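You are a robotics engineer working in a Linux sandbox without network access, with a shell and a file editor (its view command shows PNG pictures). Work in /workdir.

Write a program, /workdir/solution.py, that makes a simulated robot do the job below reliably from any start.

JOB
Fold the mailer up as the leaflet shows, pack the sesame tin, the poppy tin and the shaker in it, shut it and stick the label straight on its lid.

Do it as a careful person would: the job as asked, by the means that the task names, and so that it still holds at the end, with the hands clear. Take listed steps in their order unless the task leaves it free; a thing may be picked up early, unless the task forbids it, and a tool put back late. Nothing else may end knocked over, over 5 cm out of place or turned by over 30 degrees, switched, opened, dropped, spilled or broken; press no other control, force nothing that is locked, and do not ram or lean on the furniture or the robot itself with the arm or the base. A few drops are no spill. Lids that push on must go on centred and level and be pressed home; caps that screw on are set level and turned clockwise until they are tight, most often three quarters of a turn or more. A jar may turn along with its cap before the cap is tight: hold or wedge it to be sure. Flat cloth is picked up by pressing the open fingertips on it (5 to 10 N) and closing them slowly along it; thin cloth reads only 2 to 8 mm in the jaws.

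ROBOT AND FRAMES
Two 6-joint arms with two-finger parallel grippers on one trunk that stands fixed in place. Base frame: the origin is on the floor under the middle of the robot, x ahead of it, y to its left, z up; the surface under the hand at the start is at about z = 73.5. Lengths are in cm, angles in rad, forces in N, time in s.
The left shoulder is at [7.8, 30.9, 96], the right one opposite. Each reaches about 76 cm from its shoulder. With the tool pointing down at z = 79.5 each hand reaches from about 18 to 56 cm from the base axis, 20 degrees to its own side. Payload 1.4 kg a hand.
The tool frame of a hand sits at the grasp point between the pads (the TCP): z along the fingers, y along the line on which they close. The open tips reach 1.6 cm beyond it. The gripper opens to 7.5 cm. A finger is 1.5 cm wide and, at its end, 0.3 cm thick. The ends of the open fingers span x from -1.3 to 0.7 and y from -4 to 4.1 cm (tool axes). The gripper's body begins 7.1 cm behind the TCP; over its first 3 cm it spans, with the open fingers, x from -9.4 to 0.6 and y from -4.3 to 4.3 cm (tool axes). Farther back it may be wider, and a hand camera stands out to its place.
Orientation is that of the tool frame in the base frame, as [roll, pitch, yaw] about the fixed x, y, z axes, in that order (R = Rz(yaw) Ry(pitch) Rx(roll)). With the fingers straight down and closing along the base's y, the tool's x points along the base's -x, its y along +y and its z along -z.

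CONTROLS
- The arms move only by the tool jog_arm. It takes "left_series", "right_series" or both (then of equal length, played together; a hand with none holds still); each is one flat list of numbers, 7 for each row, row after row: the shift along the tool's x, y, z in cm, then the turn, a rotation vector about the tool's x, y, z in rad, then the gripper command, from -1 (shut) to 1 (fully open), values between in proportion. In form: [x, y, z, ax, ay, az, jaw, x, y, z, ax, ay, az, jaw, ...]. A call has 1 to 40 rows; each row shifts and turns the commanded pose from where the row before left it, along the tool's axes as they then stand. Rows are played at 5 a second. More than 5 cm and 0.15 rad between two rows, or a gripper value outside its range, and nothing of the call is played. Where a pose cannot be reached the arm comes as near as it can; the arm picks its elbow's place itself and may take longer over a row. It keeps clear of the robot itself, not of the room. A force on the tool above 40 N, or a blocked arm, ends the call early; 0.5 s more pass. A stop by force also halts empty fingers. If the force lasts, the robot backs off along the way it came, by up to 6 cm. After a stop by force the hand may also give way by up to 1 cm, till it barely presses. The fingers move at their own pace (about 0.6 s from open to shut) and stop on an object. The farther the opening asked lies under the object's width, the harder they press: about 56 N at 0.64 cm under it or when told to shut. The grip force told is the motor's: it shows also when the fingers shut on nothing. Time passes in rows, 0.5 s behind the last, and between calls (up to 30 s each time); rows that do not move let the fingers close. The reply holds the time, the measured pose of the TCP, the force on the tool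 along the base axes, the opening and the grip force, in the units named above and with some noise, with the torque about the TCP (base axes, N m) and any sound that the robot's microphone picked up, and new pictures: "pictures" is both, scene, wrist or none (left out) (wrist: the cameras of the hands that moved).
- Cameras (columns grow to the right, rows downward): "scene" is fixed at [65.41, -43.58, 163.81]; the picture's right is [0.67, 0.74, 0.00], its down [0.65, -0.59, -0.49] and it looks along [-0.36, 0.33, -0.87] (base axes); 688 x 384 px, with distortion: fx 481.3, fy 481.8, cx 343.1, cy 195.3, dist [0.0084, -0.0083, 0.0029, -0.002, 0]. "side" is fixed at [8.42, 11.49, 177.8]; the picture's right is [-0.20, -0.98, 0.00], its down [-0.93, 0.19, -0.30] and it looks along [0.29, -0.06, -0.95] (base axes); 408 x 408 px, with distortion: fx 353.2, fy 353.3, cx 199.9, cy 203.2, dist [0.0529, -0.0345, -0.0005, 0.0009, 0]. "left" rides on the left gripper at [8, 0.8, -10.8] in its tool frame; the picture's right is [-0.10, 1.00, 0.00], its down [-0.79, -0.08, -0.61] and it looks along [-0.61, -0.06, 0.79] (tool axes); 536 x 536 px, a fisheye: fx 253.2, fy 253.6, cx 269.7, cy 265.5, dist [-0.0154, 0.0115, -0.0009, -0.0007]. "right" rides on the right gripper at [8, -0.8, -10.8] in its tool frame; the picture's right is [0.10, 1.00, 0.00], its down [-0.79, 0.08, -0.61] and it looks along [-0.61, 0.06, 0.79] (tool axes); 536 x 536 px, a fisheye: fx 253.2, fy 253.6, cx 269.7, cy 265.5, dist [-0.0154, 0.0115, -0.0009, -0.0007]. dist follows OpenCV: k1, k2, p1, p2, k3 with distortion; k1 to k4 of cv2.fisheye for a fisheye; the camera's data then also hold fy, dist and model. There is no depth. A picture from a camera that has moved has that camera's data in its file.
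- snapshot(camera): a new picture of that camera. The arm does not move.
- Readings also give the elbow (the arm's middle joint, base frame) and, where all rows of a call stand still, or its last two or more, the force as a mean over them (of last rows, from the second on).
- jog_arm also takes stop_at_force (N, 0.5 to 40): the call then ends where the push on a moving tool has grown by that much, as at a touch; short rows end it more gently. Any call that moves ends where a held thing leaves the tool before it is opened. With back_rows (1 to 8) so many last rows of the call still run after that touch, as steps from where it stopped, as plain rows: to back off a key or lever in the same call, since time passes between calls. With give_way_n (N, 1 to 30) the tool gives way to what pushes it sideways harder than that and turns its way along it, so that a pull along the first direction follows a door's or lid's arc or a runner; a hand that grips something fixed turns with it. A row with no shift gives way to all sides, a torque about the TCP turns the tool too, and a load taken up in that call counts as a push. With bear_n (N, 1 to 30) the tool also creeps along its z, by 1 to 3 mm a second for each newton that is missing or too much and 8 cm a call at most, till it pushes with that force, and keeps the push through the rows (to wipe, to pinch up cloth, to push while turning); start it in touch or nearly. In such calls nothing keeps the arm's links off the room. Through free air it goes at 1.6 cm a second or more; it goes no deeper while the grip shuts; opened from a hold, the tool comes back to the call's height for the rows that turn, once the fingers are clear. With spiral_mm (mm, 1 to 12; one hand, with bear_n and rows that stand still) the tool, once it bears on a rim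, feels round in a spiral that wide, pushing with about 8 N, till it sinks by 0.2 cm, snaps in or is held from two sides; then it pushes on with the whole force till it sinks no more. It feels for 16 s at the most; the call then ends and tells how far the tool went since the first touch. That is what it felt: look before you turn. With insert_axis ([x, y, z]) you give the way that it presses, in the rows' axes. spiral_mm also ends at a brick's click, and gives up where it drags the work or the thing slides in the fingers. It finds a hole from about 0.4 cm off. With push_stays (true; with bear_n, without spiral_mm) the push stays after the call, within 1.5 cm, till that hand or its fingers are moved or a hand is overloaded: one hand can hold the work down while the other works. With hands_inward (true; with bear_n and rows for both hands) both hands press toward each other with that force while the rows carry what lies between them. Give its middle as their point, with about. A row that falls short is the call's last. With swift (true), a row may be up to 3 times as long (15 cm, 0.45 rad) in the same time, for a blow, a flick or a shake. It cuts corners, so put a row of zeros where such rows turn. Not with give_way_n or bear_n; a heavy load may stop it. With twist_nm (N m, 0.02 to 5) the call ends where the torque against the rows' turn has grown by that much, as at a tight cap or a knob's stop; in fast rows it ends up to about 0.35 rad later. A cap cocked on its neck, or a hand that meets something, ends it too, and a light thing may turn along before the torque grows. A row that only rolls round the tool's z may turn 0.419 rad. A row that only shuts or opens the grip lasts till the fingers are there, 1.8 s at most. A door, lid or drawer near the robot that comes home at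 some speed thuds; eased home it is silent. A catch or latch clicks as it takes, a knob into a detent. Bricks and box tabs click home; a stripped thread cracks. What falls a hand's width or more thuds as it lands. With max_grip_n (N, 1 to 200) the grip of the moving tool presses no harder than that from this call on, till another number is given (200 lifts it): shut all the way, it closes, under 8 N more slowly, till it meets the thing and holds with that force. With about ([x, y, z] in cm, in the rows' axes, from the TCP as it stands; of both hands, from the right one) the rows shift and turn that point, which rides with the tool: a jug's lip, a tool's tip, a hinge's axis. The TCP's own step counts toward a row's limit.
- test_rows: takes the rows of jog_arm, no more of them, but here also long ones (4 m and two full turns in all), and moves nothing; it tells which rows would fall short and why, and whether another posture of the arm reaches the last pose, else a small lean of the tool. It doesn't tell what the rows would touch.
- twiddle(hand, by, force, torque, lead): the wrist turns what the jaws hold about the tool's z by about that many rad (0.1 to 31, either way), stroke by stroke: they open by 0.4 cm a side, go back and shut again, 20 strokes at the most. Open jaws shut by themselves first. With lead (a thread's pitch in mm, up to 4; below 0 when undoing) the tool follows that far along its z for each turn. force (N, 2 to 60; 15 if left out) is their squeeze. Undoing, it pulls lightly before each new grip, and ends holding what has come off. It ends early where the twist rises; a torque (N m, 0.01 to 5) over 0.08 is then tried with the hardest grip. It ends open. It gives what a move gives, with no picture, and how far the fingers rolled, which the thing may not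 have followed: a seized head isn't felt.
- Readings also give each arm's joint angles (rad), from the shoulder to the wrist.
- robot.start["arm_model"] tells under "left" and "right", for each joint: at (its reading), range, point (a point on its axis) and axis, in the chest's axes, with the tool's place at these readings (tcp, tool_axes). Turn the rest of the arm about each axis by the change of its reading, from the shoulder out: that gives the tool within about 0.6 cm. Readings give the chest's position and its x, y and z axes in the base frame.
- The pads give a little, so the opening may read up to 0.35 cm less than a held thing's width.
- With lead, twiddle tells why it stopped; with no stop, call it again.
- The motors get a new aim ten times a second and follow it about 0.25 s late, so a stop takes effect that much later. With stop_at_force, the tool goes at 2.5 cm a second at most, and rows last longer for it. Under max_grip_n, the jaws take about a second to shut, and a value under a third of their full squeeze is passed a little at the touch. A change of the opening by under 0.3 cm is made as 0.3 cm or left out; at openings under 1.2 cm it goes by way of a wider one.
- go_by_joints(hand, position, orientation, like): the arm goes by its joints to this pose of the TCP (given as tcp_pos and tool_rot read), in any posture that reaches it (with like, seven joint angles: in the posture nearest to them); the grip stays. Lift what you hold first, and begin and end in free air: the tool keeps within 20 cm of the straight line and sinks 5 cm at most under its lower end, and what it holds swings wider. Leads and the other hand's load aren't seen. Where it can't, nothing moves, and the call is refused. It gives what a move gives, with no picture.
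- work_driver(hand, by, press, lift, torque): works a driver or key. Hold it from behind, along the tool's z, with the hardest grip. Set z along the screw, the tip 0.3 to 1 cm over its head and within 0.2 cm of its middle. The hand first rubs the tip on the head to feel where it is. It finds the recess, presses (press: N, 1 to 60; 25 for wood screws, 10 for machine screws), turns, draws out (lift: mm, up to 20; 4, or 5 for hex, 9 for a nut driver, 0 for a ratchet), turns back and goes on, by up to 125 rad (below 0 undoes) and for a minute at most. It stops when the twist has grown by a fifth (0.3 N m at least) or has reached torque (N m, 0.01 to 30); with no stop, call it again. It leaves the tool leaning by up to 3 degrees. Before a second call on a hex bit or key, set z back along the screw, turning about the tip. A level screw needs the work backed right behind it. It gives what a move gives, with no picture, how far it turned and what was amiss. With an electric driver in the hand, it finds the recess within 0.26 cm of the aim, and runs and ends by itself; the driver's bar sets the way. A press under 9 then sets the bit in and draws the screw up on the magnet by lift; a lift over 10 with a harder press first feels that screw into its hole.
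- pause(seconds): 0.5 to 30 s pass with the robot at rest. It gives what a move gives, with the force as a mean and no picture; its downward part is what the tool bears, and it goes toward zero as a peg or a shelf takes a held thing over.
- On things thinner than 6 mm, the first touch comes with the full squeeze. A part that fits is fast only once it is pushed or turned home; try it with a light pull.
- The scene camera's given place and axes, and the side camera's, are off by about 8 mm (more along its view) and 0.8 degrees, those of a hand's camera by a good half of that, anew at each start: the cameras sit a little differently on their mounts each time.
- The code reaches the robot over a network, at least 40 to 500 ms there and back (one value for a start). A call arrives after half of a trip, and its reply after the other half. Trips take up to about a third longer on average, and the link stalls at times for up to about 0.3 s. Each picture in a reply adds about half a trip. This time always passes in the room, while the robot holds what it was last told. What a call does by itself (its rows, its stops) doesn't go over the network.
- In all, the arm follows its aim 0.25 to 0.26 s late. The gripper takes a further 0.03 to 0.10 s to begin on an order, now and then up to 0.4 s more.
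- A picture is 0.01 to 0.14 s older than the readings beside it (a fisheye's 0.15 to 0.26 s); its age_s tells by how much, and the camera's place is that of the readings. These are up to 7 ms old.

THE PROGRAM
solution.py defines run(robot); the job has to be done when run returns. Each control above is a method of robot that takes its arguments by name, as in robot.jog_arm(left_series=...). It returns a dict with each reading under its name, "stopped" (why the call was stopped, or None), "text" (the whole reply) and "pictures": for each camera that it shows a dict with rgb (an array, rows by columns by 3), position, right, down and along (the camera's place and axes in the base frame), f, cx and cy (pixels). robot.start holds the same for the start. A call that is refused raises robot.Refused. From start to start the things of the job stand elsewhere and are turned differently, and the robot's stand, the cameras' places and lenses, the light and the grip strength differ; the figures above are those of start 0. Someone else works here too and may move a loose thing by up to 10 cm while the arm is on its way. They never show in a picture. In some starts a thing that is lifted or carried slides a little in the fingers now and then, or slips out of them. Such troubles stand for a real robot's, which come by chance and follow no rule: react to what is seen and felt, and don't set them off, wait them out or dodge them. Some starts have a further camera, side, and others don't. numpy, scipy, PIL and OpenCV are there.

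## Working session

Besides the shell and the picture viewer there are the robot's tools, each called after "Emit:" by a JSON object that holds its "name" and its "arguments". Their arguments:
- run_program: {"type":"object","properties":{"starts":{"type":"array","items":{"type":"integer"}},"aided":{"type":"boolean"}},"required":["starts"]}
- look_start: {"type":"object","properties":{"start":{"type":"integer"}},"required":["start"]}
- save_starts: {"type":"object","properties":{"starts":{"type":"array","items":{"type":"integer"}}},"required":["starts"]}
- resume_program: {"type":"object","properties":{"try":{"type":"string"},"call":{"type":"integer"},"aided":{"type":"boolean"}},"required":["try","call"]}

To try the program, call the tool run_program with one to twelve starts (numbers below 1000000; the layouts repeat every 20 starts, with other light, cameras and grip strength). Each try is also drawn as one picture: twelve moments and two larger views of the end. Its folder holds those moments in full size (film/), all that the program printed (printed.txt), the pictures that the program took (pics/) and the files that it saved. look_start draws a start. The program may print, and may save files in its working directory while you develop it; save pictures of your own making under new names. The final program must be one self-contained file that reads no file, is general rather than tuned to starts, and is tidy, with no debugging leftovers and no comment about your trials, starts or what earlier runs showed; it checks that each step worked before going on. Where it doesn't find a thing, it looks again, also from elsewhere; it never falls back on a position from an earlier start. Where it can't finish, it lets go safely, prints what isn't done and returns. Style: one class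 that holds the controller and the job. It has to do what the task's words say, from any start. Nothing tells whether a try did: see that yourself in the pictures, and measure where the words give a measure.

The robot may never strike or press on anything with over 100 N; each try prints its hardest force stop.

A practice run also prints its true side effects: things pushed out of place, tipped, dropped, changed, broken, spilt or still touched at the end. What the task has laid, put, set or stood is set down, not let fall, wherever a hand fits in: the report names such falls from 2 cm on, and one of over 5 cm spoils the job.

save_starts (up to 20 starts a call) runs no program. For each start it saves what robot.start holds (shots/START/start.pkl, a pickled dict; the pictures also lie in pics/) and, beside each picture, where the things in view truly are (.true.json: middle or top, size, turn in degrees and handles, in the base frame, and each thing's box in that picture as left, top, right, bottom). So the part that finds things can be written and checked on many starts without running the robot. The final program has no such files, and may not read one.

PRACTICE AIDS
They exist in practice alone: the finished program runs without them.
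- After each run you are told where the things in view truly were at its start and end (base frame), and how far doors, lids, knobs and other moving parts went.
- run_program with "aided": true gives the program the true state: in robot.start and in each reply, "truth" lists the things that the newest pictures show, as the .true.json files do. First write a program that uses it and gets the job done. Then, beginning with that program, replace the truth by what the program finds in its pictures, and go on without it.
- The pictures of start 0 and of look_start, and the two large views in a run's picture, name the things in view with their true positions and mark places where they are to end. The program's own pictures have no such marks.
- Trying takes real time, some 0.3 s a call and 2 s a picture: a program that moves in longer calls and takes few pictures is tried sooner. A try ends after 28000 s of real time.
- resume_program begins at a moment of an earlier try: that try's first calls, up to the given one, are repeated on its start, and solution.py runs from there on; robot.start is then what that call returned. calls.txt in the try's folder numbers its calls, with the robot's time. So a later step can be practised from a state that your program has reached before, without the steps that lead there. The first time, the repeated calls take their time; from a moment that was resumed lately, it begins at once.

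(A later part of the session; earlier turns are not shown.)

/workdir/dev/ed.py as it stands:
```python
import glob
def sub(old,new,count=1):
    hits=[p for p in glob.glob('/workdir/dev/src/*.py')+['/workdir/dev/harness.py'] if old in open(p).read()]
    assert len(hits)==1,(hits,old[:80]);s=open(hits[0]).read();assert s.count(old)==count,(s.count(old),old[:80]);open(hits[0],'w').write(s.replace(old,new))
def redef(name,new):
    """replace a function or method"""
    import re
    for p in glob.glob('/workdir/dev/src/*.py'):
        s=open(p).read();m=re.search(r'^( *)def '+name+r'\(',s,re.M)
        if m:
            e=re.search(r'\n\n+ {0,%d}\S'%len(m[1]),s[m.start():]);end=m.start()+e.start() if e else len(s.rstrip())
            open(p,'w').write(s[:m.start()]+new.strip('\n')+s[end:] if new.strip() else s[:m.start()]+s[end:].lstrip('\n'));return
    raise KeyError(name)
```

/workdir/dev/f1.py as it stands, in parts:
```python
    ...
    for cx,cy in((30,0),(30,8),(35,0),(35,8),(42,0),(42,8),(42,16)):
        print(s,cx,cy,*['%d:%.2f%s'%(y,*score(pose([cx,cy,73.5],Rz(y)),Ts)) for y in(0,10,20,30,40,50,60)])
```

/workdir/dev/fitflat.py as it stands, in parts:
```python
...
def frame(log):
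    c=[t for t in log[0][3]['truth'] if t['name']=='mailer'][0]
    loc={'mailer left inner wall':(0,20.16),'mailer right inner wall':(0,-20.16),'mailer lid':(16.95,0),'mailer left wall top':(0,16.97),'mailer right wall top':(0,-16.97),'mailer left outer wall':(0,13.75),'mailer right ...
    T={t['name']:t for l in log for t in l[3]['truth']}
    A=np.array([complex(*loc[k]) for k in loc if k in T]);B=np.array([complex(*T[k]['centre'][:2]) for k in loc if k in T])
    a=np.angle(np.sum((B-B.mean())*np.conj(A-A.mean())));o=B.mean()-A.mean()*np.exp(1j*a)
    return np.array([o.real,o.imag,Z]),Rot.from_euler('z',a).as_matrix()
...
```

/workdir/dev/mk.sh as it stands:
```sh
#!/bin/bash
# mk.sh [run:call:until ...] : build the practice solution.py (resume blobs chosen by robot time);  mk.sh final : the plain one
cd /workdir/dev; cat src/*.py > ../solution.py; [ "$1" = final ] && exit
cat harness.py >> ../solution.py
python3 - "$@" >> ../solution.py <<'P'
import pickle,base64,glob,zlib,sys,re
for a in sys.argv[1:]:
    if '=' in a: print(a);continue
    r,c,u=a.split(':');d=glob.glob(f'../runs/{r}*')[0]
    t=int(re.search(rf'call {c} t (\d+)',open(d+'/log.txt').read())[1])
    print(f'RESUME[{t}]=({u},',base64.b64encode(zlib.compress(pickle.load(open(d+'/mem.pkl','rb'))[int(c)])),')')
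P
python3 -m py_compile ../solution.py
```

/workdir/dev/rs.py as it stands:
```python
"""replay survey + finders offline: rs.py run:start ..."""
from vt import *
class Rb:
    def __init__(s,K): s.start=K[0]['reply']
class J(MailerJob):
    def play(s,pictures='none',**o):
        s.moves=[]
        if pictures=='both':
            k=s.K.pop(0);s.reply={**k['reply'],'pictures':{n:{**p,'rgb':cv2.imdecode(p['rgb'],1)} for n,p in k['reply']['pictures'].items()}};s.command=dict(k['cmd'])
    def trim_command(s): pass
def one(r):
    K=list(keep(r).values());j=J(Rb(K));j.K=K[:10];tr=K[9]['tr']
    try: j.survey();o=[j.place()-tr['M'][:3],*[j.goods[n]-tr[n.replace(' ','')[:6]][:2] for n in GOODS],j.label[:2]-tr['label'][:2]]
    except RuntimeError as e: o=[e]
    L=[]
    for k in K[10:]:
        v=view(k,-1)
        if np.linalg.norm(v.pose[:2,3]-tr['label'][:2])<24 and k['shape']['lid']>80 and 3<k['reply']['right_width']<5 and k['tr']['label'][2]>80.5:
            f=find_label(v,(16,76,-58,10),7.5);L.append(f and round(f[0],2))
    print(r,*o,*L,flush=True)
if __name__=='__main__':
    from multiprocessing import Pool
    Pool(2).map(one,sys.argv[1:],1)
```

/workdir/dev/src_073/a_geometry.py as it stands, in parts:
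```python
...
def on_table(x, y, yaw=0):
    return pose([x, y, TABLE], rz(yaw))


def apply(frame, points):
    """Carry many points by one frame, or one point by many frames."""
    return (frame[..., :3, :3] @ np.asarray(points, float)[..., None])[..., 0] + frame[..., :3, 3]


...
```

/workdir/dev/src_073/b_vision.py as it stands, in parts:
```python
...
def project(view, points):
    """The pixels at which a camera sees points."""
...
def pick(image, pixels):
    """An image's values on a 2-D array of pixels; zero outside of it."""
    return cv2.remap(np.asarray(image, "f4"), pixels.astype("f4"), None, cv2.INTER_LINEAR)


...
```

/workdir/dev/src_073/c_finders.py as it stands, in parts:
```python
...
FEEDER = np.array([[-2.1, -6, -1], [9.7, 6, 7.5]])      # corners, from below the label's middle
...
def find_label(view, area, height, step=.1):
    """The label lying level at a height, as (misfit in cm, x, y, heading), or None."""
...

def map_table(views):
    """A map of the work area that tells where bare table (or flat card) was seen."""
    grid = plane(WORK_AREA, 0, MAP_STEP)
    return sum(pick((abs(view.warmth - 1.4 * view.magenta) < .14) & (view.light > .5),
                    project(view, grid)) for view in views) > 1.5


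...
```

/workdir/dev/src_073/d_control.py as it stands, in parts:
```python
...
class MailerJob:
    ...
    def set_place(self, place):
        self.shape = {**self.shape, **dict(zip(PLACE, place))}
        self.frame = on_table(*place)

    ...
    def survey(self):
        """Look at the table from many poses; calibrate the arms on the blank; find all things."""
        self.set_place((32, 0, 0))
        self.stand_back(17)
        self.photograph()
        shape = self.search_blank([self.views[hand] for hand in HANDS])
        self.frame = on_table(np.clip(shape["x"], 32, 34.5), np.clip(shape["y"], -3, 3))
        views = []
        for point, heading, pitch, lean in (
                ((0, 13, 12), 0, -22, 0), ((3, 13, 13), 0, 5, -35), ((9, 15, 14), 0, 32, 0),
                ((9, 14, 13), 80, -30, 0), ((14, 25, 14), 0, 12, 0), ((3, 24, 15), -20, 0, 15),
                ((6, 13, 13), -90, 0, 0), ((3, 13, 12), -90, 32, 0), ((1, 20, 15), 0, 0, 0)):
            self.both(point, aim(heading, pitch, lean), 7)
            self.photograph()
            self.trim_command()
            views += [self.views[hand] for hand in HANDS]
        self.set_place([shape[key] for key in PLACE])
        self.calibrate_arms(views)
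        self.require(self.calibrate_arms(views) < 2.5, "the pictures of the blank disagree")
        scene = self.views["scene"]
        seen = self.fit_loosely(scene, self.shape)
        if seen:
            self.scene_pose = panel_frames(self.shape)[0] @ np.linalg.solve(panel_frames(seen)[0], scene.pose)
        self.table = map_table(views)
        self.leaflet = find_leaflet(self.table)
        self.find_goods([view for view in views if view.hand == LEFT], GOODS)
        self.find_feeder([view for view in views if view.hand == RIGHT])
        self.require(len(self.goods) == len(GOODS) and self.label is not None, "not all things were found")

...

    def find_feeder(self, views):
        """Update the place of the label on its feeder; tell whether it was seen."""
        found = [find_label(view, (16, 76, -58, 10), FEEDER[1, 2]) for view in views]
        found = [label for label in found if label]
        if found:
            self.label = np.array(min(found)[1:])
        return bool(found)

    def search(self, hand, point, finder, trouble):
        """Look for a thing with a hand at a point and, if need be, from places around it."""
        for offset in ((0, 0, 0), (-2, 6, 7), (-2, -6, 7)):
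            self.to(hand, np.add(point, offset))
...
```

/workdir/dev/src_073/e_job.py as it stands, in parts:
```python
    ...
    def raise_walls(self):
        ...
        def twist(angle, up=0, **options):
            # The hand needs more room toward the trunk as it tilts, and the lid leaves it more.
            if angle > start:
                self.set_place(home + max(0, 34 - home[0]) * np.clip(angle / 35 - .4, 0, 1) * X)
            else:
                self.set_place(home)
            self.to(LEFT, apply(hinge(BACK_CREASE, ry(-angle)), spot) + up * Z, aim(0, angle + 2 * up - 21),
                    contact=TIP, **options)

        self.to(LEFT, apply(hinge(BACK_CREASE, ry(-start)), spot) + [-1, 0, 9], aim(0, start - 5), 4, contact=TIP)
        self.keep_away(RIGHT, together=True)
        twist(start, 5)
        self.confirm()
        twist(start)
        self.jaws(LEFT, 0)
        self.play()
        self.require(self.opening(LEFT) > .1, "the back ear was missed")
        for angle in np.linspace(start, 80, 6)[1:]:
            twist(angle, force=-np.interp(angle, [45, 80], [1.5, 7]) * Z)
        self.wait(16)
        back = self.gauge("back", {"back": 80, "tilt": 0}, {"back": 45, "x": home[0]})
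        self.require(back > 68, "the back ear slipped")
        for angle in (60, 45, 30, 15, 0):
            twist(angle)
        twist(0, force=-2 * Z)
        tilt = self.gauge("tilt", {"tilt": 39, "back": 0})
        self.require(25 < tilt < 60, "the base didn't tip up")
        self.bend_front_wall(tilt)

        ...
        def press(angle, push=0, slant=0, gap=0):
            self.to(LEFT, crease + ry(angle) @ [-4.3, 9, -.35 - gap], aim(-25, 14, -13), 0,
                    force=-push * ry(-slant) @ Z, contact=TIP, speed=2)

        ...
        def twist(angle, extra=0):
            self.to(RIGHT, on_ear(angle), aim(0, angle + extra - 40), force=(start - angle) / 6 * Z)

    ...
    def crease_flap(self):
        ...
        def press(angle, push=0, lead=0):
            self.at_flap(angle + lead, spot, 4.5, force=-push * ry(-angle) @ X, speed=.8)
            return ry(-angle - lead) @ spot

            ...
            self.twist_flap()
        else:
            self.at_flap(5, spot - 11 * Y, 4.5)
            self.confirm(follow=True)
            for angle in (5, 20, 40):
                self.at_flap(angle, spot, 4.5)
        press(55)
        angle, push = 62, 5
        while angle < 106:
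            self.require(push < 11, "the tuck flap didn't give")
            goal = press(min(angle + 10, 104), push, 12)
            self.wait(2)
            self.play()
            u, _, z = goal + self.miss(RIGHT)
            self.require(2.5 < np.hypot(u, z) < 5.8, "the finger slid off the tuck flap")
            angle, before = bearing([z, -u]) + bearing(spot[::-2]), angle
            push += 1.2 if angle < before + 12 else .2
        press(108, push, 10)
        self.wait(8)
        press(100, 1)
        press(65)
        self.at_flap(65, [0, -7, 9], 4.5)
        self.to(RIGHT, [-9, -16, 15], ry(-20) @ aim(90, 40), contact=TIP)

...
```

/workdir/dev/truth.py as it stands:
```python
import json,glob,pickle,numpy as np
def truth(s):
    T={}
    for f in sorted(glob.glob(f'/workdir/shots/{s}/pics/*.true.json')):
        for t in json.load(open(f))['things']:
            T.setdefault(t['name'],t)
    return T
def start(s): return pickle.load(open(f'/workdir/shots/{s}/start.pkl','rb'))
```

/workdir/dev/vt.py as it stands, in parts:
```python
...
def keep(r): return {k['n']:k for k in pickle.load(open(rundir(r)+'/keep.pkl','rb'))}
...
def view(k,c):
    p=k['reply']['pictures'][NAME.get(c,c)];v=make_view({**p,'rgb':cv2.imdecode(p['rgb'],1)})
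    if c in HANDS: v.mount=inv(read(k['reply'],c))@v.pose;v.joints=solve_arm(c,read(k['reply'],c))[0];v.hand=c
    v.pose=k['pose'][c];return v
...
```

View /workdir/dev/v.png

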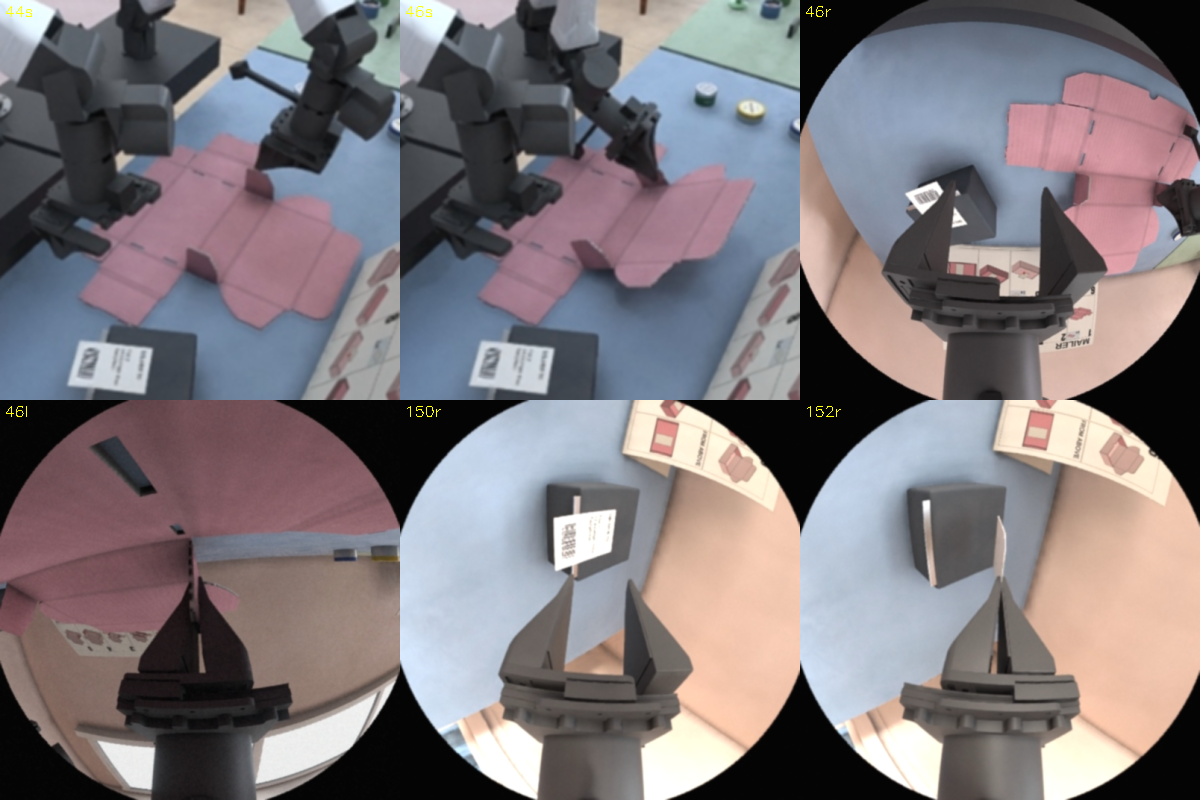

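```bash
cd /workdir/dev; cat > t39.py <<'E'
from vt import *
for d in sorted(glob.glob('/workdir/runs/07[23]_*')+glob.glob('/workdir/runs/068_*')):
    r=d.split('/')[-1].replace('_start',':')
    for k in keep(r).values():
        if list(k.get('spread',{}))==['back'] and k['spread']['back']==10:
            print(r,k['n'],k['reply']['left_grasp_force'],k['reply']['left_width'],k['tr']['BW'],k['tr']['LBE'],round(k['guesses'][1]['x'],1),k['reply']['left_wrist_force'],end=' | ')
    print()
E
python3 t39.py
```

```text
068:35 54 56.2 0.19 81 92 32.6 [-1.8, -0.5, 11.9] | 
068:43 44 59.1 0.21 80 92 33.1 [-2.2, -0.2, 11.5] | 
068:60 47 55.8 0.2 81 91 33.5 [-2.0, -0.6, 11.6] | 
068:61 44 54.1 0.2 69 90 30.6 [-1.8, 1.2, 12.5] | 
068:62 47 53.6 0.22 82 91 33.6 [-1.7, 0.8, 12.6] | 
068:63 47 58.8 0.2 80 92 32.9 [-2.0, 0.3, 11.0] | 
068:65 44 56.7 0.22 81 92 33.4 [-1.5, 0.4, 12.6] | 
068:70 45 59.7 0.22 82 92 33.8 [-1.2, 0.6, 11.9] | 
068:71 54 55.3 0.21 80 91 32.8 [0.1, 0.2, 9.9] | 
068:73 44 53.6 0.2 82 90 32.2 [-2.3, 0.6, 12.8] | 
068:78 47 51.6 0.21 81 91 33.3 [-1.7, 0.2, 12.0] | 
068:79 42 57.0 0.2 80 92 30.2 [-1.0, 0.6, 11.0] | 
072:82 47 53.2 0.2 81 91 33.7 [-1.8, 0.2, 11.9] | 072:82 56 52.9 0.2 82 93 32.2 [-0.6, -0.1, 10.4] | 
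072:83 44 59.4 0.2 80 92 33.2 [-1.2, -0.2, 10.6] | 
072:84 41 57.7 0.23 81 91 30.3 [-0.2, 0.1, 11.2] | 
072:86 44 58.0 0.21 81 91 31.6 [-1.9, -0.4, 12.1] | 
072:87 47 59.3 0.2 79 92 32.3 [-1.1, 0.5, 10.2] | 
072:88 49 54.8 0.21 82 93 33.3 [0.2, 0.6, 9.1] | 
072:89 47 51.7 0.21 81 90 32.0 [-1.6, 0.9, 13.0] | 
072:90 51 59.0 0.21 81 93 33.4 [-3.6, 0.2, 12.1] | 
072:91 48 55.1 0.22 81 90 32.7 [0.2, 0.2, 9.2] | 
072:92 49 58.6 0.21 81 94 32.9 [-1.9, 0.3, 10.7] | 
072:94 44 59.1 0.19 82 92 32.0 [-3.3, 0.6, 14.2] | 
072:97 40 54.1 0.2 78 92 32.7 [-1.2, 0.7, 11.0] | 
073:120 47 56.3 0.21 81 92 33.3 [-2.7, 0.7, 13.5] | 
073:121 46 54.2 0.22 32 91 30.8 [0.1, 2.0, 13.9] | 073:121 52 54.3 0.22 29 90 30.2 [-1.8, 1.2, 13.9] | 073:121 59 53.7 0.22 29 91 30.2 [-1.5, 0.9, 14.7] | 073:121 66 53.9 0.22 31 91 30.2 [-1.7, 0.7, 14.7] | 073:121 73 53.9 0.22 81 92 30.2 [-2.5, 0.8, 13.0] | 
073:122 49 52.7 0.2 81 92 33.4 [-1.9, 0.1, 11.3] | 
073:123 45 58.8 0.2 81 93 33.4 [-2.8, 0.8, 12.5] | 
073:125 44 57.0 0.22 81 93 33.4 [-2.0, -0.2, 11.8] | 
073:131 48 54.9 0.22 82 91 32.8 [0.1, 1.0, 10.9] | 
073:133 44 54.1 0.22 81 91 32.3 [-2.3, 0.1, 12.7] | 
073:135 46 56.5 0.22 81 93 33.3 [-2.8, -0.5, 11.8] | 
073:136 44 60.3 0.2 81 92 33.4 [-2.6, 0.1, 13.3] | 
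073:137 40 54.2 0.21 82 90 32.7 [-3.9, -0.4, 13.1] | 
073:138 47 52.2 0.22 81 93 33.3 [-1.6, 1.5, 11.5] | 
073:139 49 57.0 0.22 81 93 30.1 [-1.9, 0.6, 10.7] | 
```

```bash
cd /workdir/dev; cat > p.py <<'E'
from ed import *
sub('''            # The hand needs more room toward the trunk as it tilts, and the lid leaves it more.
            if angle > start:
                self.set_place(home + max(0, 34 - home[0]) * np.clip(angle / 35 - .4, 0, 1) * X)
            else:
                self.set_place(home)
''','')
sub('''        for angle in np.linspace(start, 80, 6)[1:]:
            twist(angle, force=-np.interp(angle, [45, 80], [1.5, 7]) * Z)
''','''        # The hand needs more room toward the trunk as it tilts, and the rising lid leaves it more.
        twist(max(start, 22))
        self.set_place(home + max(0, 34.5 - home[0]) * X)
        for angle in np.linspace(max(start, 22), 80, 6):
            twist(angle, force=np.interp(angle, [22, 50, 80], [0, 6, 7]) * np.array([-.3, 0, -1]))
''')
sub('''        for angle in (60, 45, 30, 15, 0):
            twist(angle)
''','''        for angle in (60, 45, 30):
            twist(angle)
        self.set_place(home)
        twist(18)
        twist(0)
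''')
sub("        while angle < 106:","        while angle < 99:")
sub('''        press(108, push, 10)
''','''        press(108, push + .3, 10)
''')
E
python3 p.py; cat > t40.py <<'E'
from vt import *
def one(d):
    r=d.split('/')[-1].replace('_start',':');o=[]
    for k in keep(r).values():
        if k['n']<=10 or (k['shape']['lid']>80 and k['tr']['label'][2]>80.5 and np.linalg.norm(np.subtract(k['reply']['right_tcp_pos'][:2],k['tr']['label'][:2]))<9):
            f=find_label(view(k,-1),(16,76,-58,10),7.5)
            if f:
                e=np.hypot(f[1]-k['tr']['label'][0],f[2]-k['tr']['label'][1])
                o.append('%d:%.2f%s'%(k['n'],f[0],'' if e<1.6 else ' BAD%.0f'%e))
            elif k['n']>10: o.append('%d:-'%k['n'])
    return r+' '+' '.join(o)
from multiprocessing import Pool
print('\n'.join(Pool(2).map(one,sorted(glob.glob('/workdir/runs/07[23]_*')))))
E
OMP_NUM_THREADS=1 python3 t40.py
```

```text
072:82 1:0.09 BAD3 2:0.13 BAD2 7:0.08 BAD2 10:0.08 BAD2
072:83 1:0.28 BAD34 2:0.29 BAD2 6:0.26 BAD2
072:84 1:0.08 2:0.13 7:0.08 10:0.08 147:0.05 149:- 150:-
072:86 1:0.08 2:0.11 7:0.07 10:0.07 180:0.11 182:- 183:-
072:87 1:0.12 2:0.14 BAD2 3:0.19 BAD2 4:0.12 BAD2 6:0.09 7:0.09 159:0.07 161:- 162:-
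072:88 1:0.07 2:0.07 4:0.07 6:0.06 7:0.05 10:0.06 154:0.07 156:- 157:-
072:89 1:0.22 BAD3 7:0.19 BAD3 10:0.25 BAD3 170:0.07 172:- 173:-
072:90 1:0.19 BAD2 2:0.13 BAD2 5:0.22 BAD3 7:0.16 10:0.15 158:0.06 160:- 161:-
072:91 1:0.14 BAD2 4:0.26 BAD3 6:0.06 7:0.15 BAD2 8:0.07 BAD2
072:92 2:0.15 3:0.23 BAD2 4:0.16 BAD2 6:0.16 172:0.06 174:- 175:-
072:94 1:0.20 BAD2 2:0.12 BAD2 6:0.07 BAD2 7:0.07 10:0.29 BAD2 152:0.10 154:- 155:-
072:97 1:0.21 7:0.10 8:0.12 10:0.14
073:120 1:0.08 2:0.11 7:0.08 10:0.08 201:0.06 203:- 204:-
073:121 3:0.10 4:0.10 6:0.07 7:0.17 181:0.05 183:- 184:-
073:122 1:0.08 BAD3 2:0.12 BAD3 7:0.06 BAD2 10:0.08 BAD2 154:0.06 156:- 157:-
073:123 6:0.30 BAD3 166:0.06 168:- 169:-
073:125 2:0.25 3:0.17 4:0.17 6:0.10 145:0.06 147:- 148:-
073:131 1:0.16 BAD2 6:0.07 7:0.15 BAD2 8:0.08 BAD2 208:0.08 209:0.08 211:- 212:-
073:133 1:0.11 BAD2 2:0.12 BAD2 7:0.10 10:0.13 BAD2 151:0.11 153:- 154:-
073:135 150:0.06 152:0.27 BAD32 154:- 156:- 158:- 160:- 162:-
073:136 4:0.06 6:0.08 150:0.07 152:- 153:-
073:137 1:0.16 7:0.14 8:0.08 10:0.27 144:0.07 146:- 147:-
073:138 1:0.09 2:0.10 3:0.17 4:0.28 BAD2 6:0.07 7:0.17 9:0.22 BAD40 148:0.07 150:- 151:-
073:139 1:0.11 4:0.09 6:0.12 7:0.12 8:0.06 10:0.11 153:0.06 155:- 156:-
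```

```bash
cd /workdir/dev; grep -n "^FEEDER\|^LABEL" src/*.py; cat > p.py <<'E'
from ed import *
redef('find_feeder','''    def find_feeder(self, views):
        """Update the place of the label on its dark feeder; tell whether it was seen."""
        found = []
        for view in views:
            label = find_label(view, (16, 76, -58, 10), FEEDER[1, 2])
            if label and feeder_light(view, on_table(*label[1:])) < .9:
                found.append(label)
        if found:
            self.label = np.array(min(found)[1:])
        return bool(found)
''')
sub('''def map_table(views):''','''def feeder_light(view, label):
    """How bright it is where the feeder's top would show around a label's frame."""
    top = [[(u, v, FEEDER[1, 2]) for v in (-3, -1, 1, 3)] for u in (5.3, 6, 6.7)]
    return np.median(pick(view.light, project(view, apply(label, top))))


def map_table(views):''')
E
python3 p.py; cat > t41.py <<'E'
from vt import *
import rs
class J(rs.J):
    def find_feeder(s,views):
        for v in views:
            f=find_label(v,(16,76,-58,10),7.5)
            if f:
                e=np.hypot(f[1]-s.tr['label'][0],f[2]-s.tr['label'][1]);s.o.append('%.2f/%.2f%s'%(f[0],feeder_light(v,on_table(*f[1:])),'' if e<1 else ' BAD%.0f'%e))
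        raise KeyError
def one(d):
    r=d.split('/')[-1].replace('_start',':');K=list(keep(r).values());j=J(rs.Rb(K));j.K=K[:10];j.tr=K[9]['tr'];j.o=[]
    try: j.survey()
    except KeyError: pass
    j.o.append('|')
    try: j.find_feeder([view(k,-1) for k in K if k['shape']['lid']>80 and k['tr']['label'][2]>80.5 and np.linalg.norm(np.subtract(k['reply']['right_tcp_pos'][:2],k['tr']['label'][:2]))<9])
    except KeyError: pass
    return r+' '+' '.join(j.o).replace('0.','.')
from multiprocessing import Pool
print('\n'.join(Pool(2).map(one,sorted(glob.glob('/workdir/runs/07[23]_*')))))
E
OMP_NUM_THREADS=1 python3 t41.py
```

```text
src/c_finders.py:11:LABEL = np.array([4.5, 3.])                 # half length and half width
src/c_finders.py:12:LABEL_V = -2.3                              # where the leaflet shows it on the lid
src/c_finders.py:13:FEEDER = np.array([[-2.1, -6, -1], [9.7, 6, 7.5]])      # corners, from below the label's middle
072:82 .10/.47 .09/.49 .07/.46 |
072:83 .16/.41 .08/.42 .08/.42 .06/.41 .16/.34 |
072:84 .11/.49 .07/.51 .07/.51 | .05/.50
072:86 .09/.50 .08/.52 .07/.51 | .11/.52
072:87 .08/.44 .08/.45 .09/.45 .06/.45 .08/.42 | .07/.49
072:88 .07/.48 .08/.49 .06/.48 .07/.45 .07/.45 | .07/.44
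072:89 .08/.50 .05/.51 .07/.50 | .07/.52
072:90 .08/.49 .22/.46 .07/.52 .07/.50 | .06/.49
072:91 .26/.47 .08/.49 .05/.44 .10/.49 .06/.48 |
072:92 .08/.44 .10/.45 .09/.42 .10/.45 | .06/.43
072:94 .07/.48 .09/.49 .09/.48 .06/.48 .08/.51 .27/.49 | .10/.50
072:97 .11/.48 .12/.30 .06/.42 .10/.39 |
073:120 .10/.46 .08/.50 .08/.48 | .06/.48
073:121 .08/.42 .06/.50 .06/.47 .17/.52 | .05/.49
073:122 .07/.46 .20/.99 BAD2 .06/.46 .06/.44 | .06/.47
073:123 .14/.43 .07/.45 .07/.45 .08/.44 .16/.35 | .06/.46
073:125 .24/.47 .09/.52 .07/.48 .06/.50 | .06/.45
073:131 .20/.48 .08/.50 .05/.43 .08/.50 .05/.49 | .08/.51 .08/.49
073:133 .08/.50 .06/.52 .07/.52 | .11/.51
073:135 .21/.48 .09/.48 .18/.47 | .06/.45 .27/1.01 BAD31
073:136 .07/.45 .09/.47 | .07/.45
073:137 .12/.46 .16/.33 .06/.41 .17/.41 | .07/.47
073:138 .06/.51 .09/.49 .10/.51 .06/.50 .16/.51 | .07/.49
073:139 .08/.48 .14/.47 .08/.47 .07/.44 .11/.47 | .06/.46
```

```bash
cd /workdir/dev; cat > p.py <<'E'
from ed import *
sub("on_table(*label[1:])) < .9:","on_table(*label[1:])) < .75:")
E
python3 p.py; OMP_NUM_THREADS=1 LIM=0.25 timeout 560 python3 dry2.py 1 4 11 14 19 2>&1 | cut -c1-200; ./mk.sh; cp -r src src_074
```

```text
4 calls 153 t 614 cpu 35  | shut lid rF:0.2
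1 calls 158 t 624 cpu 38  | raise walls lT:0.2
14 calls 155 t 610 cpu 34 
11 calls 160 t 632 cpu 40 
19 calls 150 t 600 cpu 36  | find things cL:-0.6 | clear table cL:-0.6 | fold left back ear cL:-0.6
```

```bash
cd /workdir/dev; grep -n "^LEAFLET" src/*.py; cat > p.py <<'E'
from ed import *
sub("twist(max(start, 22))","twist(max(start, 27))")
sub("max(0, 34.5 - home[0]) * X","max(0, 35.5 - home[0]) * X")
sub("np.linspace(max(start, 22), 80, 6)","np.linspace(max(start, 30), 80, 6)")
sub("[22, 50, 80], [0, 6, 7]) * np.array([-.3, 0, -1]))","[30, 50, 80], [0, 6, 7]) * np.array([np.interp(angle, [50, 80], [-.3, -.1]), 0, -1]))")
sub('''            twist(angle, force=np.interp(angle, [30, 50, 80], [0, 6, 7]) * np.array([np.interp(angle, [50, 80], [-.3, -.1]), 0, -1]))
''','''            pull, push = (np.interp(angle, [30, 50, 80], forces) for forces in ([0, 2, .5], [0, 6, 7]))
            twist(angle, force=[-pull, 0, -push])
''')
sub("for angle in (60, 45, 30):\n            twist(angle)\n        self.set_place(home)\n        twist(18)","for angle in (60, 45, 35):\n            twist(angle)\n        self.set_place(home)\n        twist(18)")
E
python3 p.py; OMP_NUM_THREADS=1 LIM=1.3 timeout 560 python3 dry2.py 1 4 11 19 2>&1 | tr '|' '\n' | grep -E 'calls|raise'; ./mk.sh; rm -r src_074; cp -r src src_074
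```

```text
src/c_finders.py:14:LEAFLET_HALF, LEAFLET_LEAN = 21, 30
4 calls 149 t 598 cpu 33  
 raise walls lT:1.2 cF:1.1 
1 calls 156 t 616 cpu 36  
 raise walls lT:1.3 rT:0.8 cL:0.8 
19 calls 148 t 591 cpu 35  
11 calls 160 t 632 cpu 40  
```

Emit:
{"name": "run_program", "arguments": {"starts": [141,143,144,146,147,148,149,150,151,152,154,155], "aided": true}}

```text
start 141: the program ran to its end; ended at 832 s after 163 calls; force stops 1, the hardest at 40 N; side effects: none; picture: runs/074_start141/film.png
truly, at the start (base frame, cm): mailer middle [25.5, 11.0, 73.6], turned -90.0 degrees; sesame tin middle [57.1, 25.4, 74.7], turned -97.0 degrees; mailer inside top [25.9, 11.0, 73.8], turned -90.0 degrees; poppy tin middle [54.5, 40.0, 74.7], turned 159.0 degrees; shaker middle [36.0, 33.9, 75.2], turned 44.0 degrees; label middle [40.8, -25.2, 81.0], turned -64.0 degrees; mailer left wall top middle [25.4, 28.0, 73.6], turned to 0.0 degrees (shut 90.0, open 0.0); mailer right outer wall middle [25.5, -2.7, 73.6], turned to 0.0 degrees (shut 90.0, open 0.0); mailer left inner wall middle [25.4, 31.2, 73.6], turned to 0.0 degrees (shut 90.0, open 0.0); mailer left outer wall middle [25.4, 24.8, 73.6], turned to 0.0 degrees (shut 90.0, open 0.0); mailer right back ear middle [34.0, -1.9, 73.6], turned to 0.0 degrees (shut 90.0, open 0.0); mailer right wall top middle [25.6, -5.9, 73.6], turned to 0.0 degrees (shut 90.0, open 0.0); mailer left back ear middle [33.8, 24.1, 73.6], turned to 0.0 degrees (shut 90.0, open 0.0); mailer right front ear middle [17.1, -2.0, 73.6], turned to -0.0 degrees (shut 90.0, open 0.0); mailer right inner wall middle [25.6, -9.1, 73.6], turned to 0.0 degrees (shut 90.0, open 0.0); mailer back wall middle [34.0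, 11.1, 73.6], turned to -0.0 degrees (shut 90.0, open 0.0)
truly, at the end (base frame, cm): mailer middle [44.6, 5.2, 73.6], turned -63.0 degrees; sesame tin middle [47.6, 0.1, 75.0], turned -155.0 degrees; poppy tin middle [45.1, 6.2, 75.0], turned 85.0 degrees; label middle [45.8, 3.1, 79.4], turned -63.0 degrees; mailer left wall top middle [39.9, 14.6, 79.5], turned to 82.6 degrees (shut 90.0, open 0.0); label feeder middle [44.2, -23.5, 77.2], turned -64.0 degrees; mailer left back ear middle [42.6, 15.9, 76.4], turned to 89.5 degrees (shut 90.0, open 0.0); mailer left outer wall middle [39.7, 14.8, 76.6], turned to 89.6 degrees (shut 90.0, open 0.0); mailer left inner wall middle [40.0, 14.2, 76.7], turned to 96.7 degrees (shut 90.0, open 0.0); mailer left lid wing middle [40.4, 13.5, 77.1], turned to 100.4 degrees (shut 90.0, open 0.0); mailer right front ear middle [46.4, -5.7, 76.4], turned to 89.9 degrees (shut 90.0, open 0.0); mailer right wall top middle [49.3, -4.2, 79.5], turned to 83.0 degrees (shut 90.0, open 0.0); mailer left front ear middle [37.0, 13.1, 76.4], turned to 89.6 degrees (shut 90.0, open 0.0); mailer right outer wall middle [49.5, -4.5, 76.6], turned to 89.6 degrees (shut 90.0, open 0.0); mailer right inner wall middle [49.1, -3.9, 76.7], turned to 96.3 degrees (shut 90.0, open 0.0); mailer right back ear middle [52.1, -2.8, 76.4], turned to 89.5 degrees (shut 90.0, open 0.0)
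truly, parts that move: mailer left wall top turns from 90 (shut) to 0 (open) degrees: 0 at the start, 0 to 83.9 on the way, 82.6 at the end; mailer right outer wall turns from 90 (shut) to 0 (open) degrees: 0 at the start, 0 to 90 on the way, 89.6 at the end; mailer left inner wall turns from 90 (shut) to 0 (open) degrees: 0 at the start, 0 to 109.5 on the way, 96.7 at the end; mailer left outer wall turns from 90 (shut) to 0 (open) degrees: 0 at the start, 0 to 90.3 on the way, 89.6 at the end; mailer right back ear turns from 90 (shut) to 0 (open) degrees: 0 at the start, 0 to 91.6 on the way, 89.5 at the end; mailer right wall top turns from 90 (shut) to 0 (open) degrees: 0 at the start, 0 to 92.1 on the way, 83 at the end; mailer left back ear turns from 90 (shut) to 0 (open) degrees: 0 at the start, 0 to 91.3 on the way, 89.5 at the end; mailer right front ear turns from 90 (shut) to 0 (open) degrees: -0 at the start, -55.2 to 172.1 on the way, 89.9 at the end
While trying to shut the lid: stopped in row 14 (right hand): the force on the tool passed its limit at 40 N (the readings are from after the stop); the commanded pose is now the measured one

start 143: the program ran to its end; ended at 585 s after 119 calls; force stops 0; side effects: none; picture: runs/074_start143/film.png
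truly, at the start (base frame, cm): mailer middle [28.7, -6.7, 73.6], turned -89.0 degrees; sesame tin middle [53.0, 17.8, 74.7], turned 170.0 degrees; mailer inside top [29.1, -6.7, 73.8], turned -89.0 degrees; poppy tin middle [34.6, 28.9, 74.7], turned 106.0 degrees; shaker middle [47.1, 31.3, 75.2], turned 161.0 degrees; label middle [49.4, -38.8, 81.0], turned -71.0 degrees; mailer right outer wall middle [29.0, -20.5, 73.6], turned to 0.0 degrees (shut 90.0, open 0.0); mailer right back ear middle [37.4, -19.5, 73.6], turned to 0.0 degrees (shut 90.0, open 0.0); mailer back wall middle [37.3, -6.6, 73.6], turned to -0.0 degrees (shut 90.0, open 0.0); mailer right wall top middle [29.1, -23.7, 73.6], turned to 0.0 degrees (shut 90.0, open 0.0); mailer right front ear middle [20.6, -19.9, 73.6], turned to -0.0 degrees (shut 90.0, open 0.0); mailer right inner wall middle [29.1, -26.9, 73.6], turned to 0.0 degrees (shut 90.0, open 0.0); mailer front wall middle [20.2, -6.9, 73.6], turned to -0.0 degrees (shut 90.0, open 0.0); mailer right lid wing middle [46.0, -18.2, 73.6], turned to 0.0 degrees (shut 90.0, open 0.0); mailer lid middle [45.6, -6.4, 73.6], turned to -0.0 degrees (shut 90.0, open 0.0); mailer left back ear middle [36.9, 6.4, 73.6], turned to 0.0 degrees (shut 90.0, open 0.0)
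truly, at the end (base frame, cm): mailer middle [43.3, 1.1, 73.6], turned -85.0 degrees; sesame tin middle [53.4, 49.4, 74.7], turned -154.0 degrees; mailer inside top [43.7, 1.1, 73.8], turned -85.0 degrees; poppy tin middle [33.0, 49.7, 74.7], turned 144.0 degrees; shaker middle [43.5, 49.5, 75.2], turned -174.0 degrees; label middle [49.4, -38.8, 81.0], turned -71.0 degrees; mailer right inner wall middle [44.9, -18.4, 76.8], turned to 0.0 degrees (shut 90.0, open 0.0); mailer right wall top middle [44.6, -15.5, 75.7], turned to 0.8 degrees (shut 90.0, open 0.0); mailer right front ear middle [40.8, -9.1, 76.5], turned to 100.6 degrees (shut 90.0, open 0.0); mailer left wall top middle [42.0, 17.3, 74.5], turned to 154.8 degrees (shut 90.0, open 0.0); mailer right outer wall middle [44.4, -12.4, 74.6], turned to 19.6 degrees (shut 90.0, open 0.0); mailer left inner wall middle [42.3, 14.2, 74.6], turned to 18.3 degrees (shut 90.0, open 0.0); mailer left outer wall middle [42.2, 14.8, 74.0], turned to 7.6 degrees (shut 90.0, open 0.0); mailer right back ear middle [49.9, -8.8, 77.4], turned to 91.2 degrees (shut 90.0, open 0.0); mailer left front ear middle [39.1, 10.1, 76.5], turned to 117.7 degrees (shut 90.0, open 0.0); mailer left back ear middle [48.3, 12.0, 77.4], turned to 91.8 degrees (shut 90.0, open 0.0)
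truly, parts that move: mailer right outer wall turns from 90 (shut) to 0 (open) degrees: 0 at the start, 0 to 21.7 on the way, 19.6 at the end; mailer right back ear turns from 90 (shut) to 0 (open) degrees: 0 at the start, 0 to 95.7 on the way, 91.2 at the end; mailer back wall turns from 90 (shut) to 0 (open) degrees: -0 at the start, -0 to 91.3 on the way, 87.6 at the end; mailer right wall top turns from 90 (shut) to 0 (open) degrees: 0 at the start, 0 to 1.1 on the way, 0.8 at the end; mailer right front ear turns from 90 (shut) to 0 (open) degrees: -0 at the start, -44.7 to 172.1 on the way, 100.6 at the end; mailer right inner wall turns from 90 (shut) to 0 (open) degrees: 0 at the start, 0 to 0 on the way, 0 at the end; mailer front wall turns from 90 (shut) to 0 (open) degrees: -0 at the start, -0 to 153.7 on the way, 89.9 at the end; mailer right lid wing turns from 90 (shut) to 0 (open) degrees: 0 at the start, 0 to 0.9 on the way, 0.8 at the end
While trying to roll the left side wall: the side wall didn't roll over
While trying to roll the left side wall: the side wall didn't roll over
While trying to roll the left side wall: the side wall didn't roll over
While trying to roll the left side wall: the side wall didn't roll over
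While trying to roll the left side wall: the side wall didn't roll over

start 144: the program ran to its end; ended at 756 s after 153 calls; force stops 0; side effects: none; picture: runs/074_start144/film.png
truly, at the start (base frame, cm): mailer middle [26.8, 7.2, 73.6], turned -90.0 degrees; sesame tin middle [35.5, 43.1, 74.7], turned -73.0 degrees; mailer inside top [27.2, 7.2, 73.8], turned -90.0 degrees; poppy tin middle [33.3, 35.1, 74.7], turned 82.0 degrees; shaker middle [46.5, 34.9, 75.2], turned 67.0 degrees; label middle [34.9, -31.7, 81.0], turned -63.0 degrees; mailer right outer wall middle [26.8, -6.6, 73.6], turned to 0.0 degrees (shut 90.0, open 0.0); mailer back wall middle [35.4, 7.2, 73.6], turned to -0.0 degrees (shut 90.0, open 0.0); mailer front wall middle [18.3, 7.2, 73.6], turned to 0.0 degrees (shut 90.0, open 0.0); mailer right back ear middle [35.2, -5.8, 73.6], turned to 0.0 degrees (shut 90.0, open 0.0); mailer right front ear middle [18.4, -5.8, 73.6], turned to -0.0 degrees (shut 90.0, open 0.0); mailer right wall top middle [26.8, -9.8, 73.6], turned to 0.0 degrees (shut 90.0, open 0.0); mailer right inner wall middle [26.8, -13.0, 73.6], turned to 0.0 degrees (shut 90.0, open 0.0); mailer lid middle [43.8, 7.2, 73.6], turned to -0.0 degrees (shut 90.0, open 0.0); mailer right lid wing middle [43.9, -4.7, 73.6], turned to 0.0 degrees (shut 90.0, open 0.0); mailer left outer wall middle [26.9, 20.9, 73.6], turned to 0.0 degrees (shut 90.0, open 0.0)
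truly, at the end (base frame, cm): mailer middle [44.3, 5.3, 73.6], turned -62.0 degrees; sesame tin middle [47.9, 0.7, 75.0], turned -162.0 degrees; poppy tin middle [45.0, 6.4, 75.0], turned -12.0 degrees; shaker middle [41.8, 11.2, 75.5], turned 0.0 degrees; label middle [46.6, 3.5, 79.4], turned -62.0 degrees; mailer left wall top middle [39.4, 14.6, 79.5], turned to 82.2 degrees (shut 90.0, open 0.0); mailer left back ear middle [42.1, 16.1, 76.4], turned to 89.5 degrees (shut 90.0, open 0.0); mailer left outer wall middle [39.2, 14.9, 76.6], turned to 89.6 degrees (shut 90.0, open 0.0); mailer right front ear middle [46.4, -5.4, 76.4], turned to 89.5 degrees (shut 90.0, open 0.0); mailer right wall top middle [49.2, -4.0, 79.5], turned to 83.7 degrees (shut 90.0, open 0.0); mailer left inner wall middle [39.5, 14.3, 76.7], turned to 97.0 degrees (shut 90.0, open 0.0); mailer left lid wing middle [40.0, 13.5, 77.1], turned to 101.7 degrees (shut 90.0, open 0.0); mailer left front ear middle [36.6, 13.1, 76.4], turned to 89.7 degrees (shut 90.0, open 0.0); mailer right outer wall middle [49.4, -4.3, 76.6], turned to 89.6 degrees (shut 90.0, open 0.0); mailer right inner wall middle [49.0, -3.6, 76.7], turned to 95.5 degrees (shut 90.0, open 0.0); label feeder middle [38.2, -30.0, 77.2], turned -63.0 degrees
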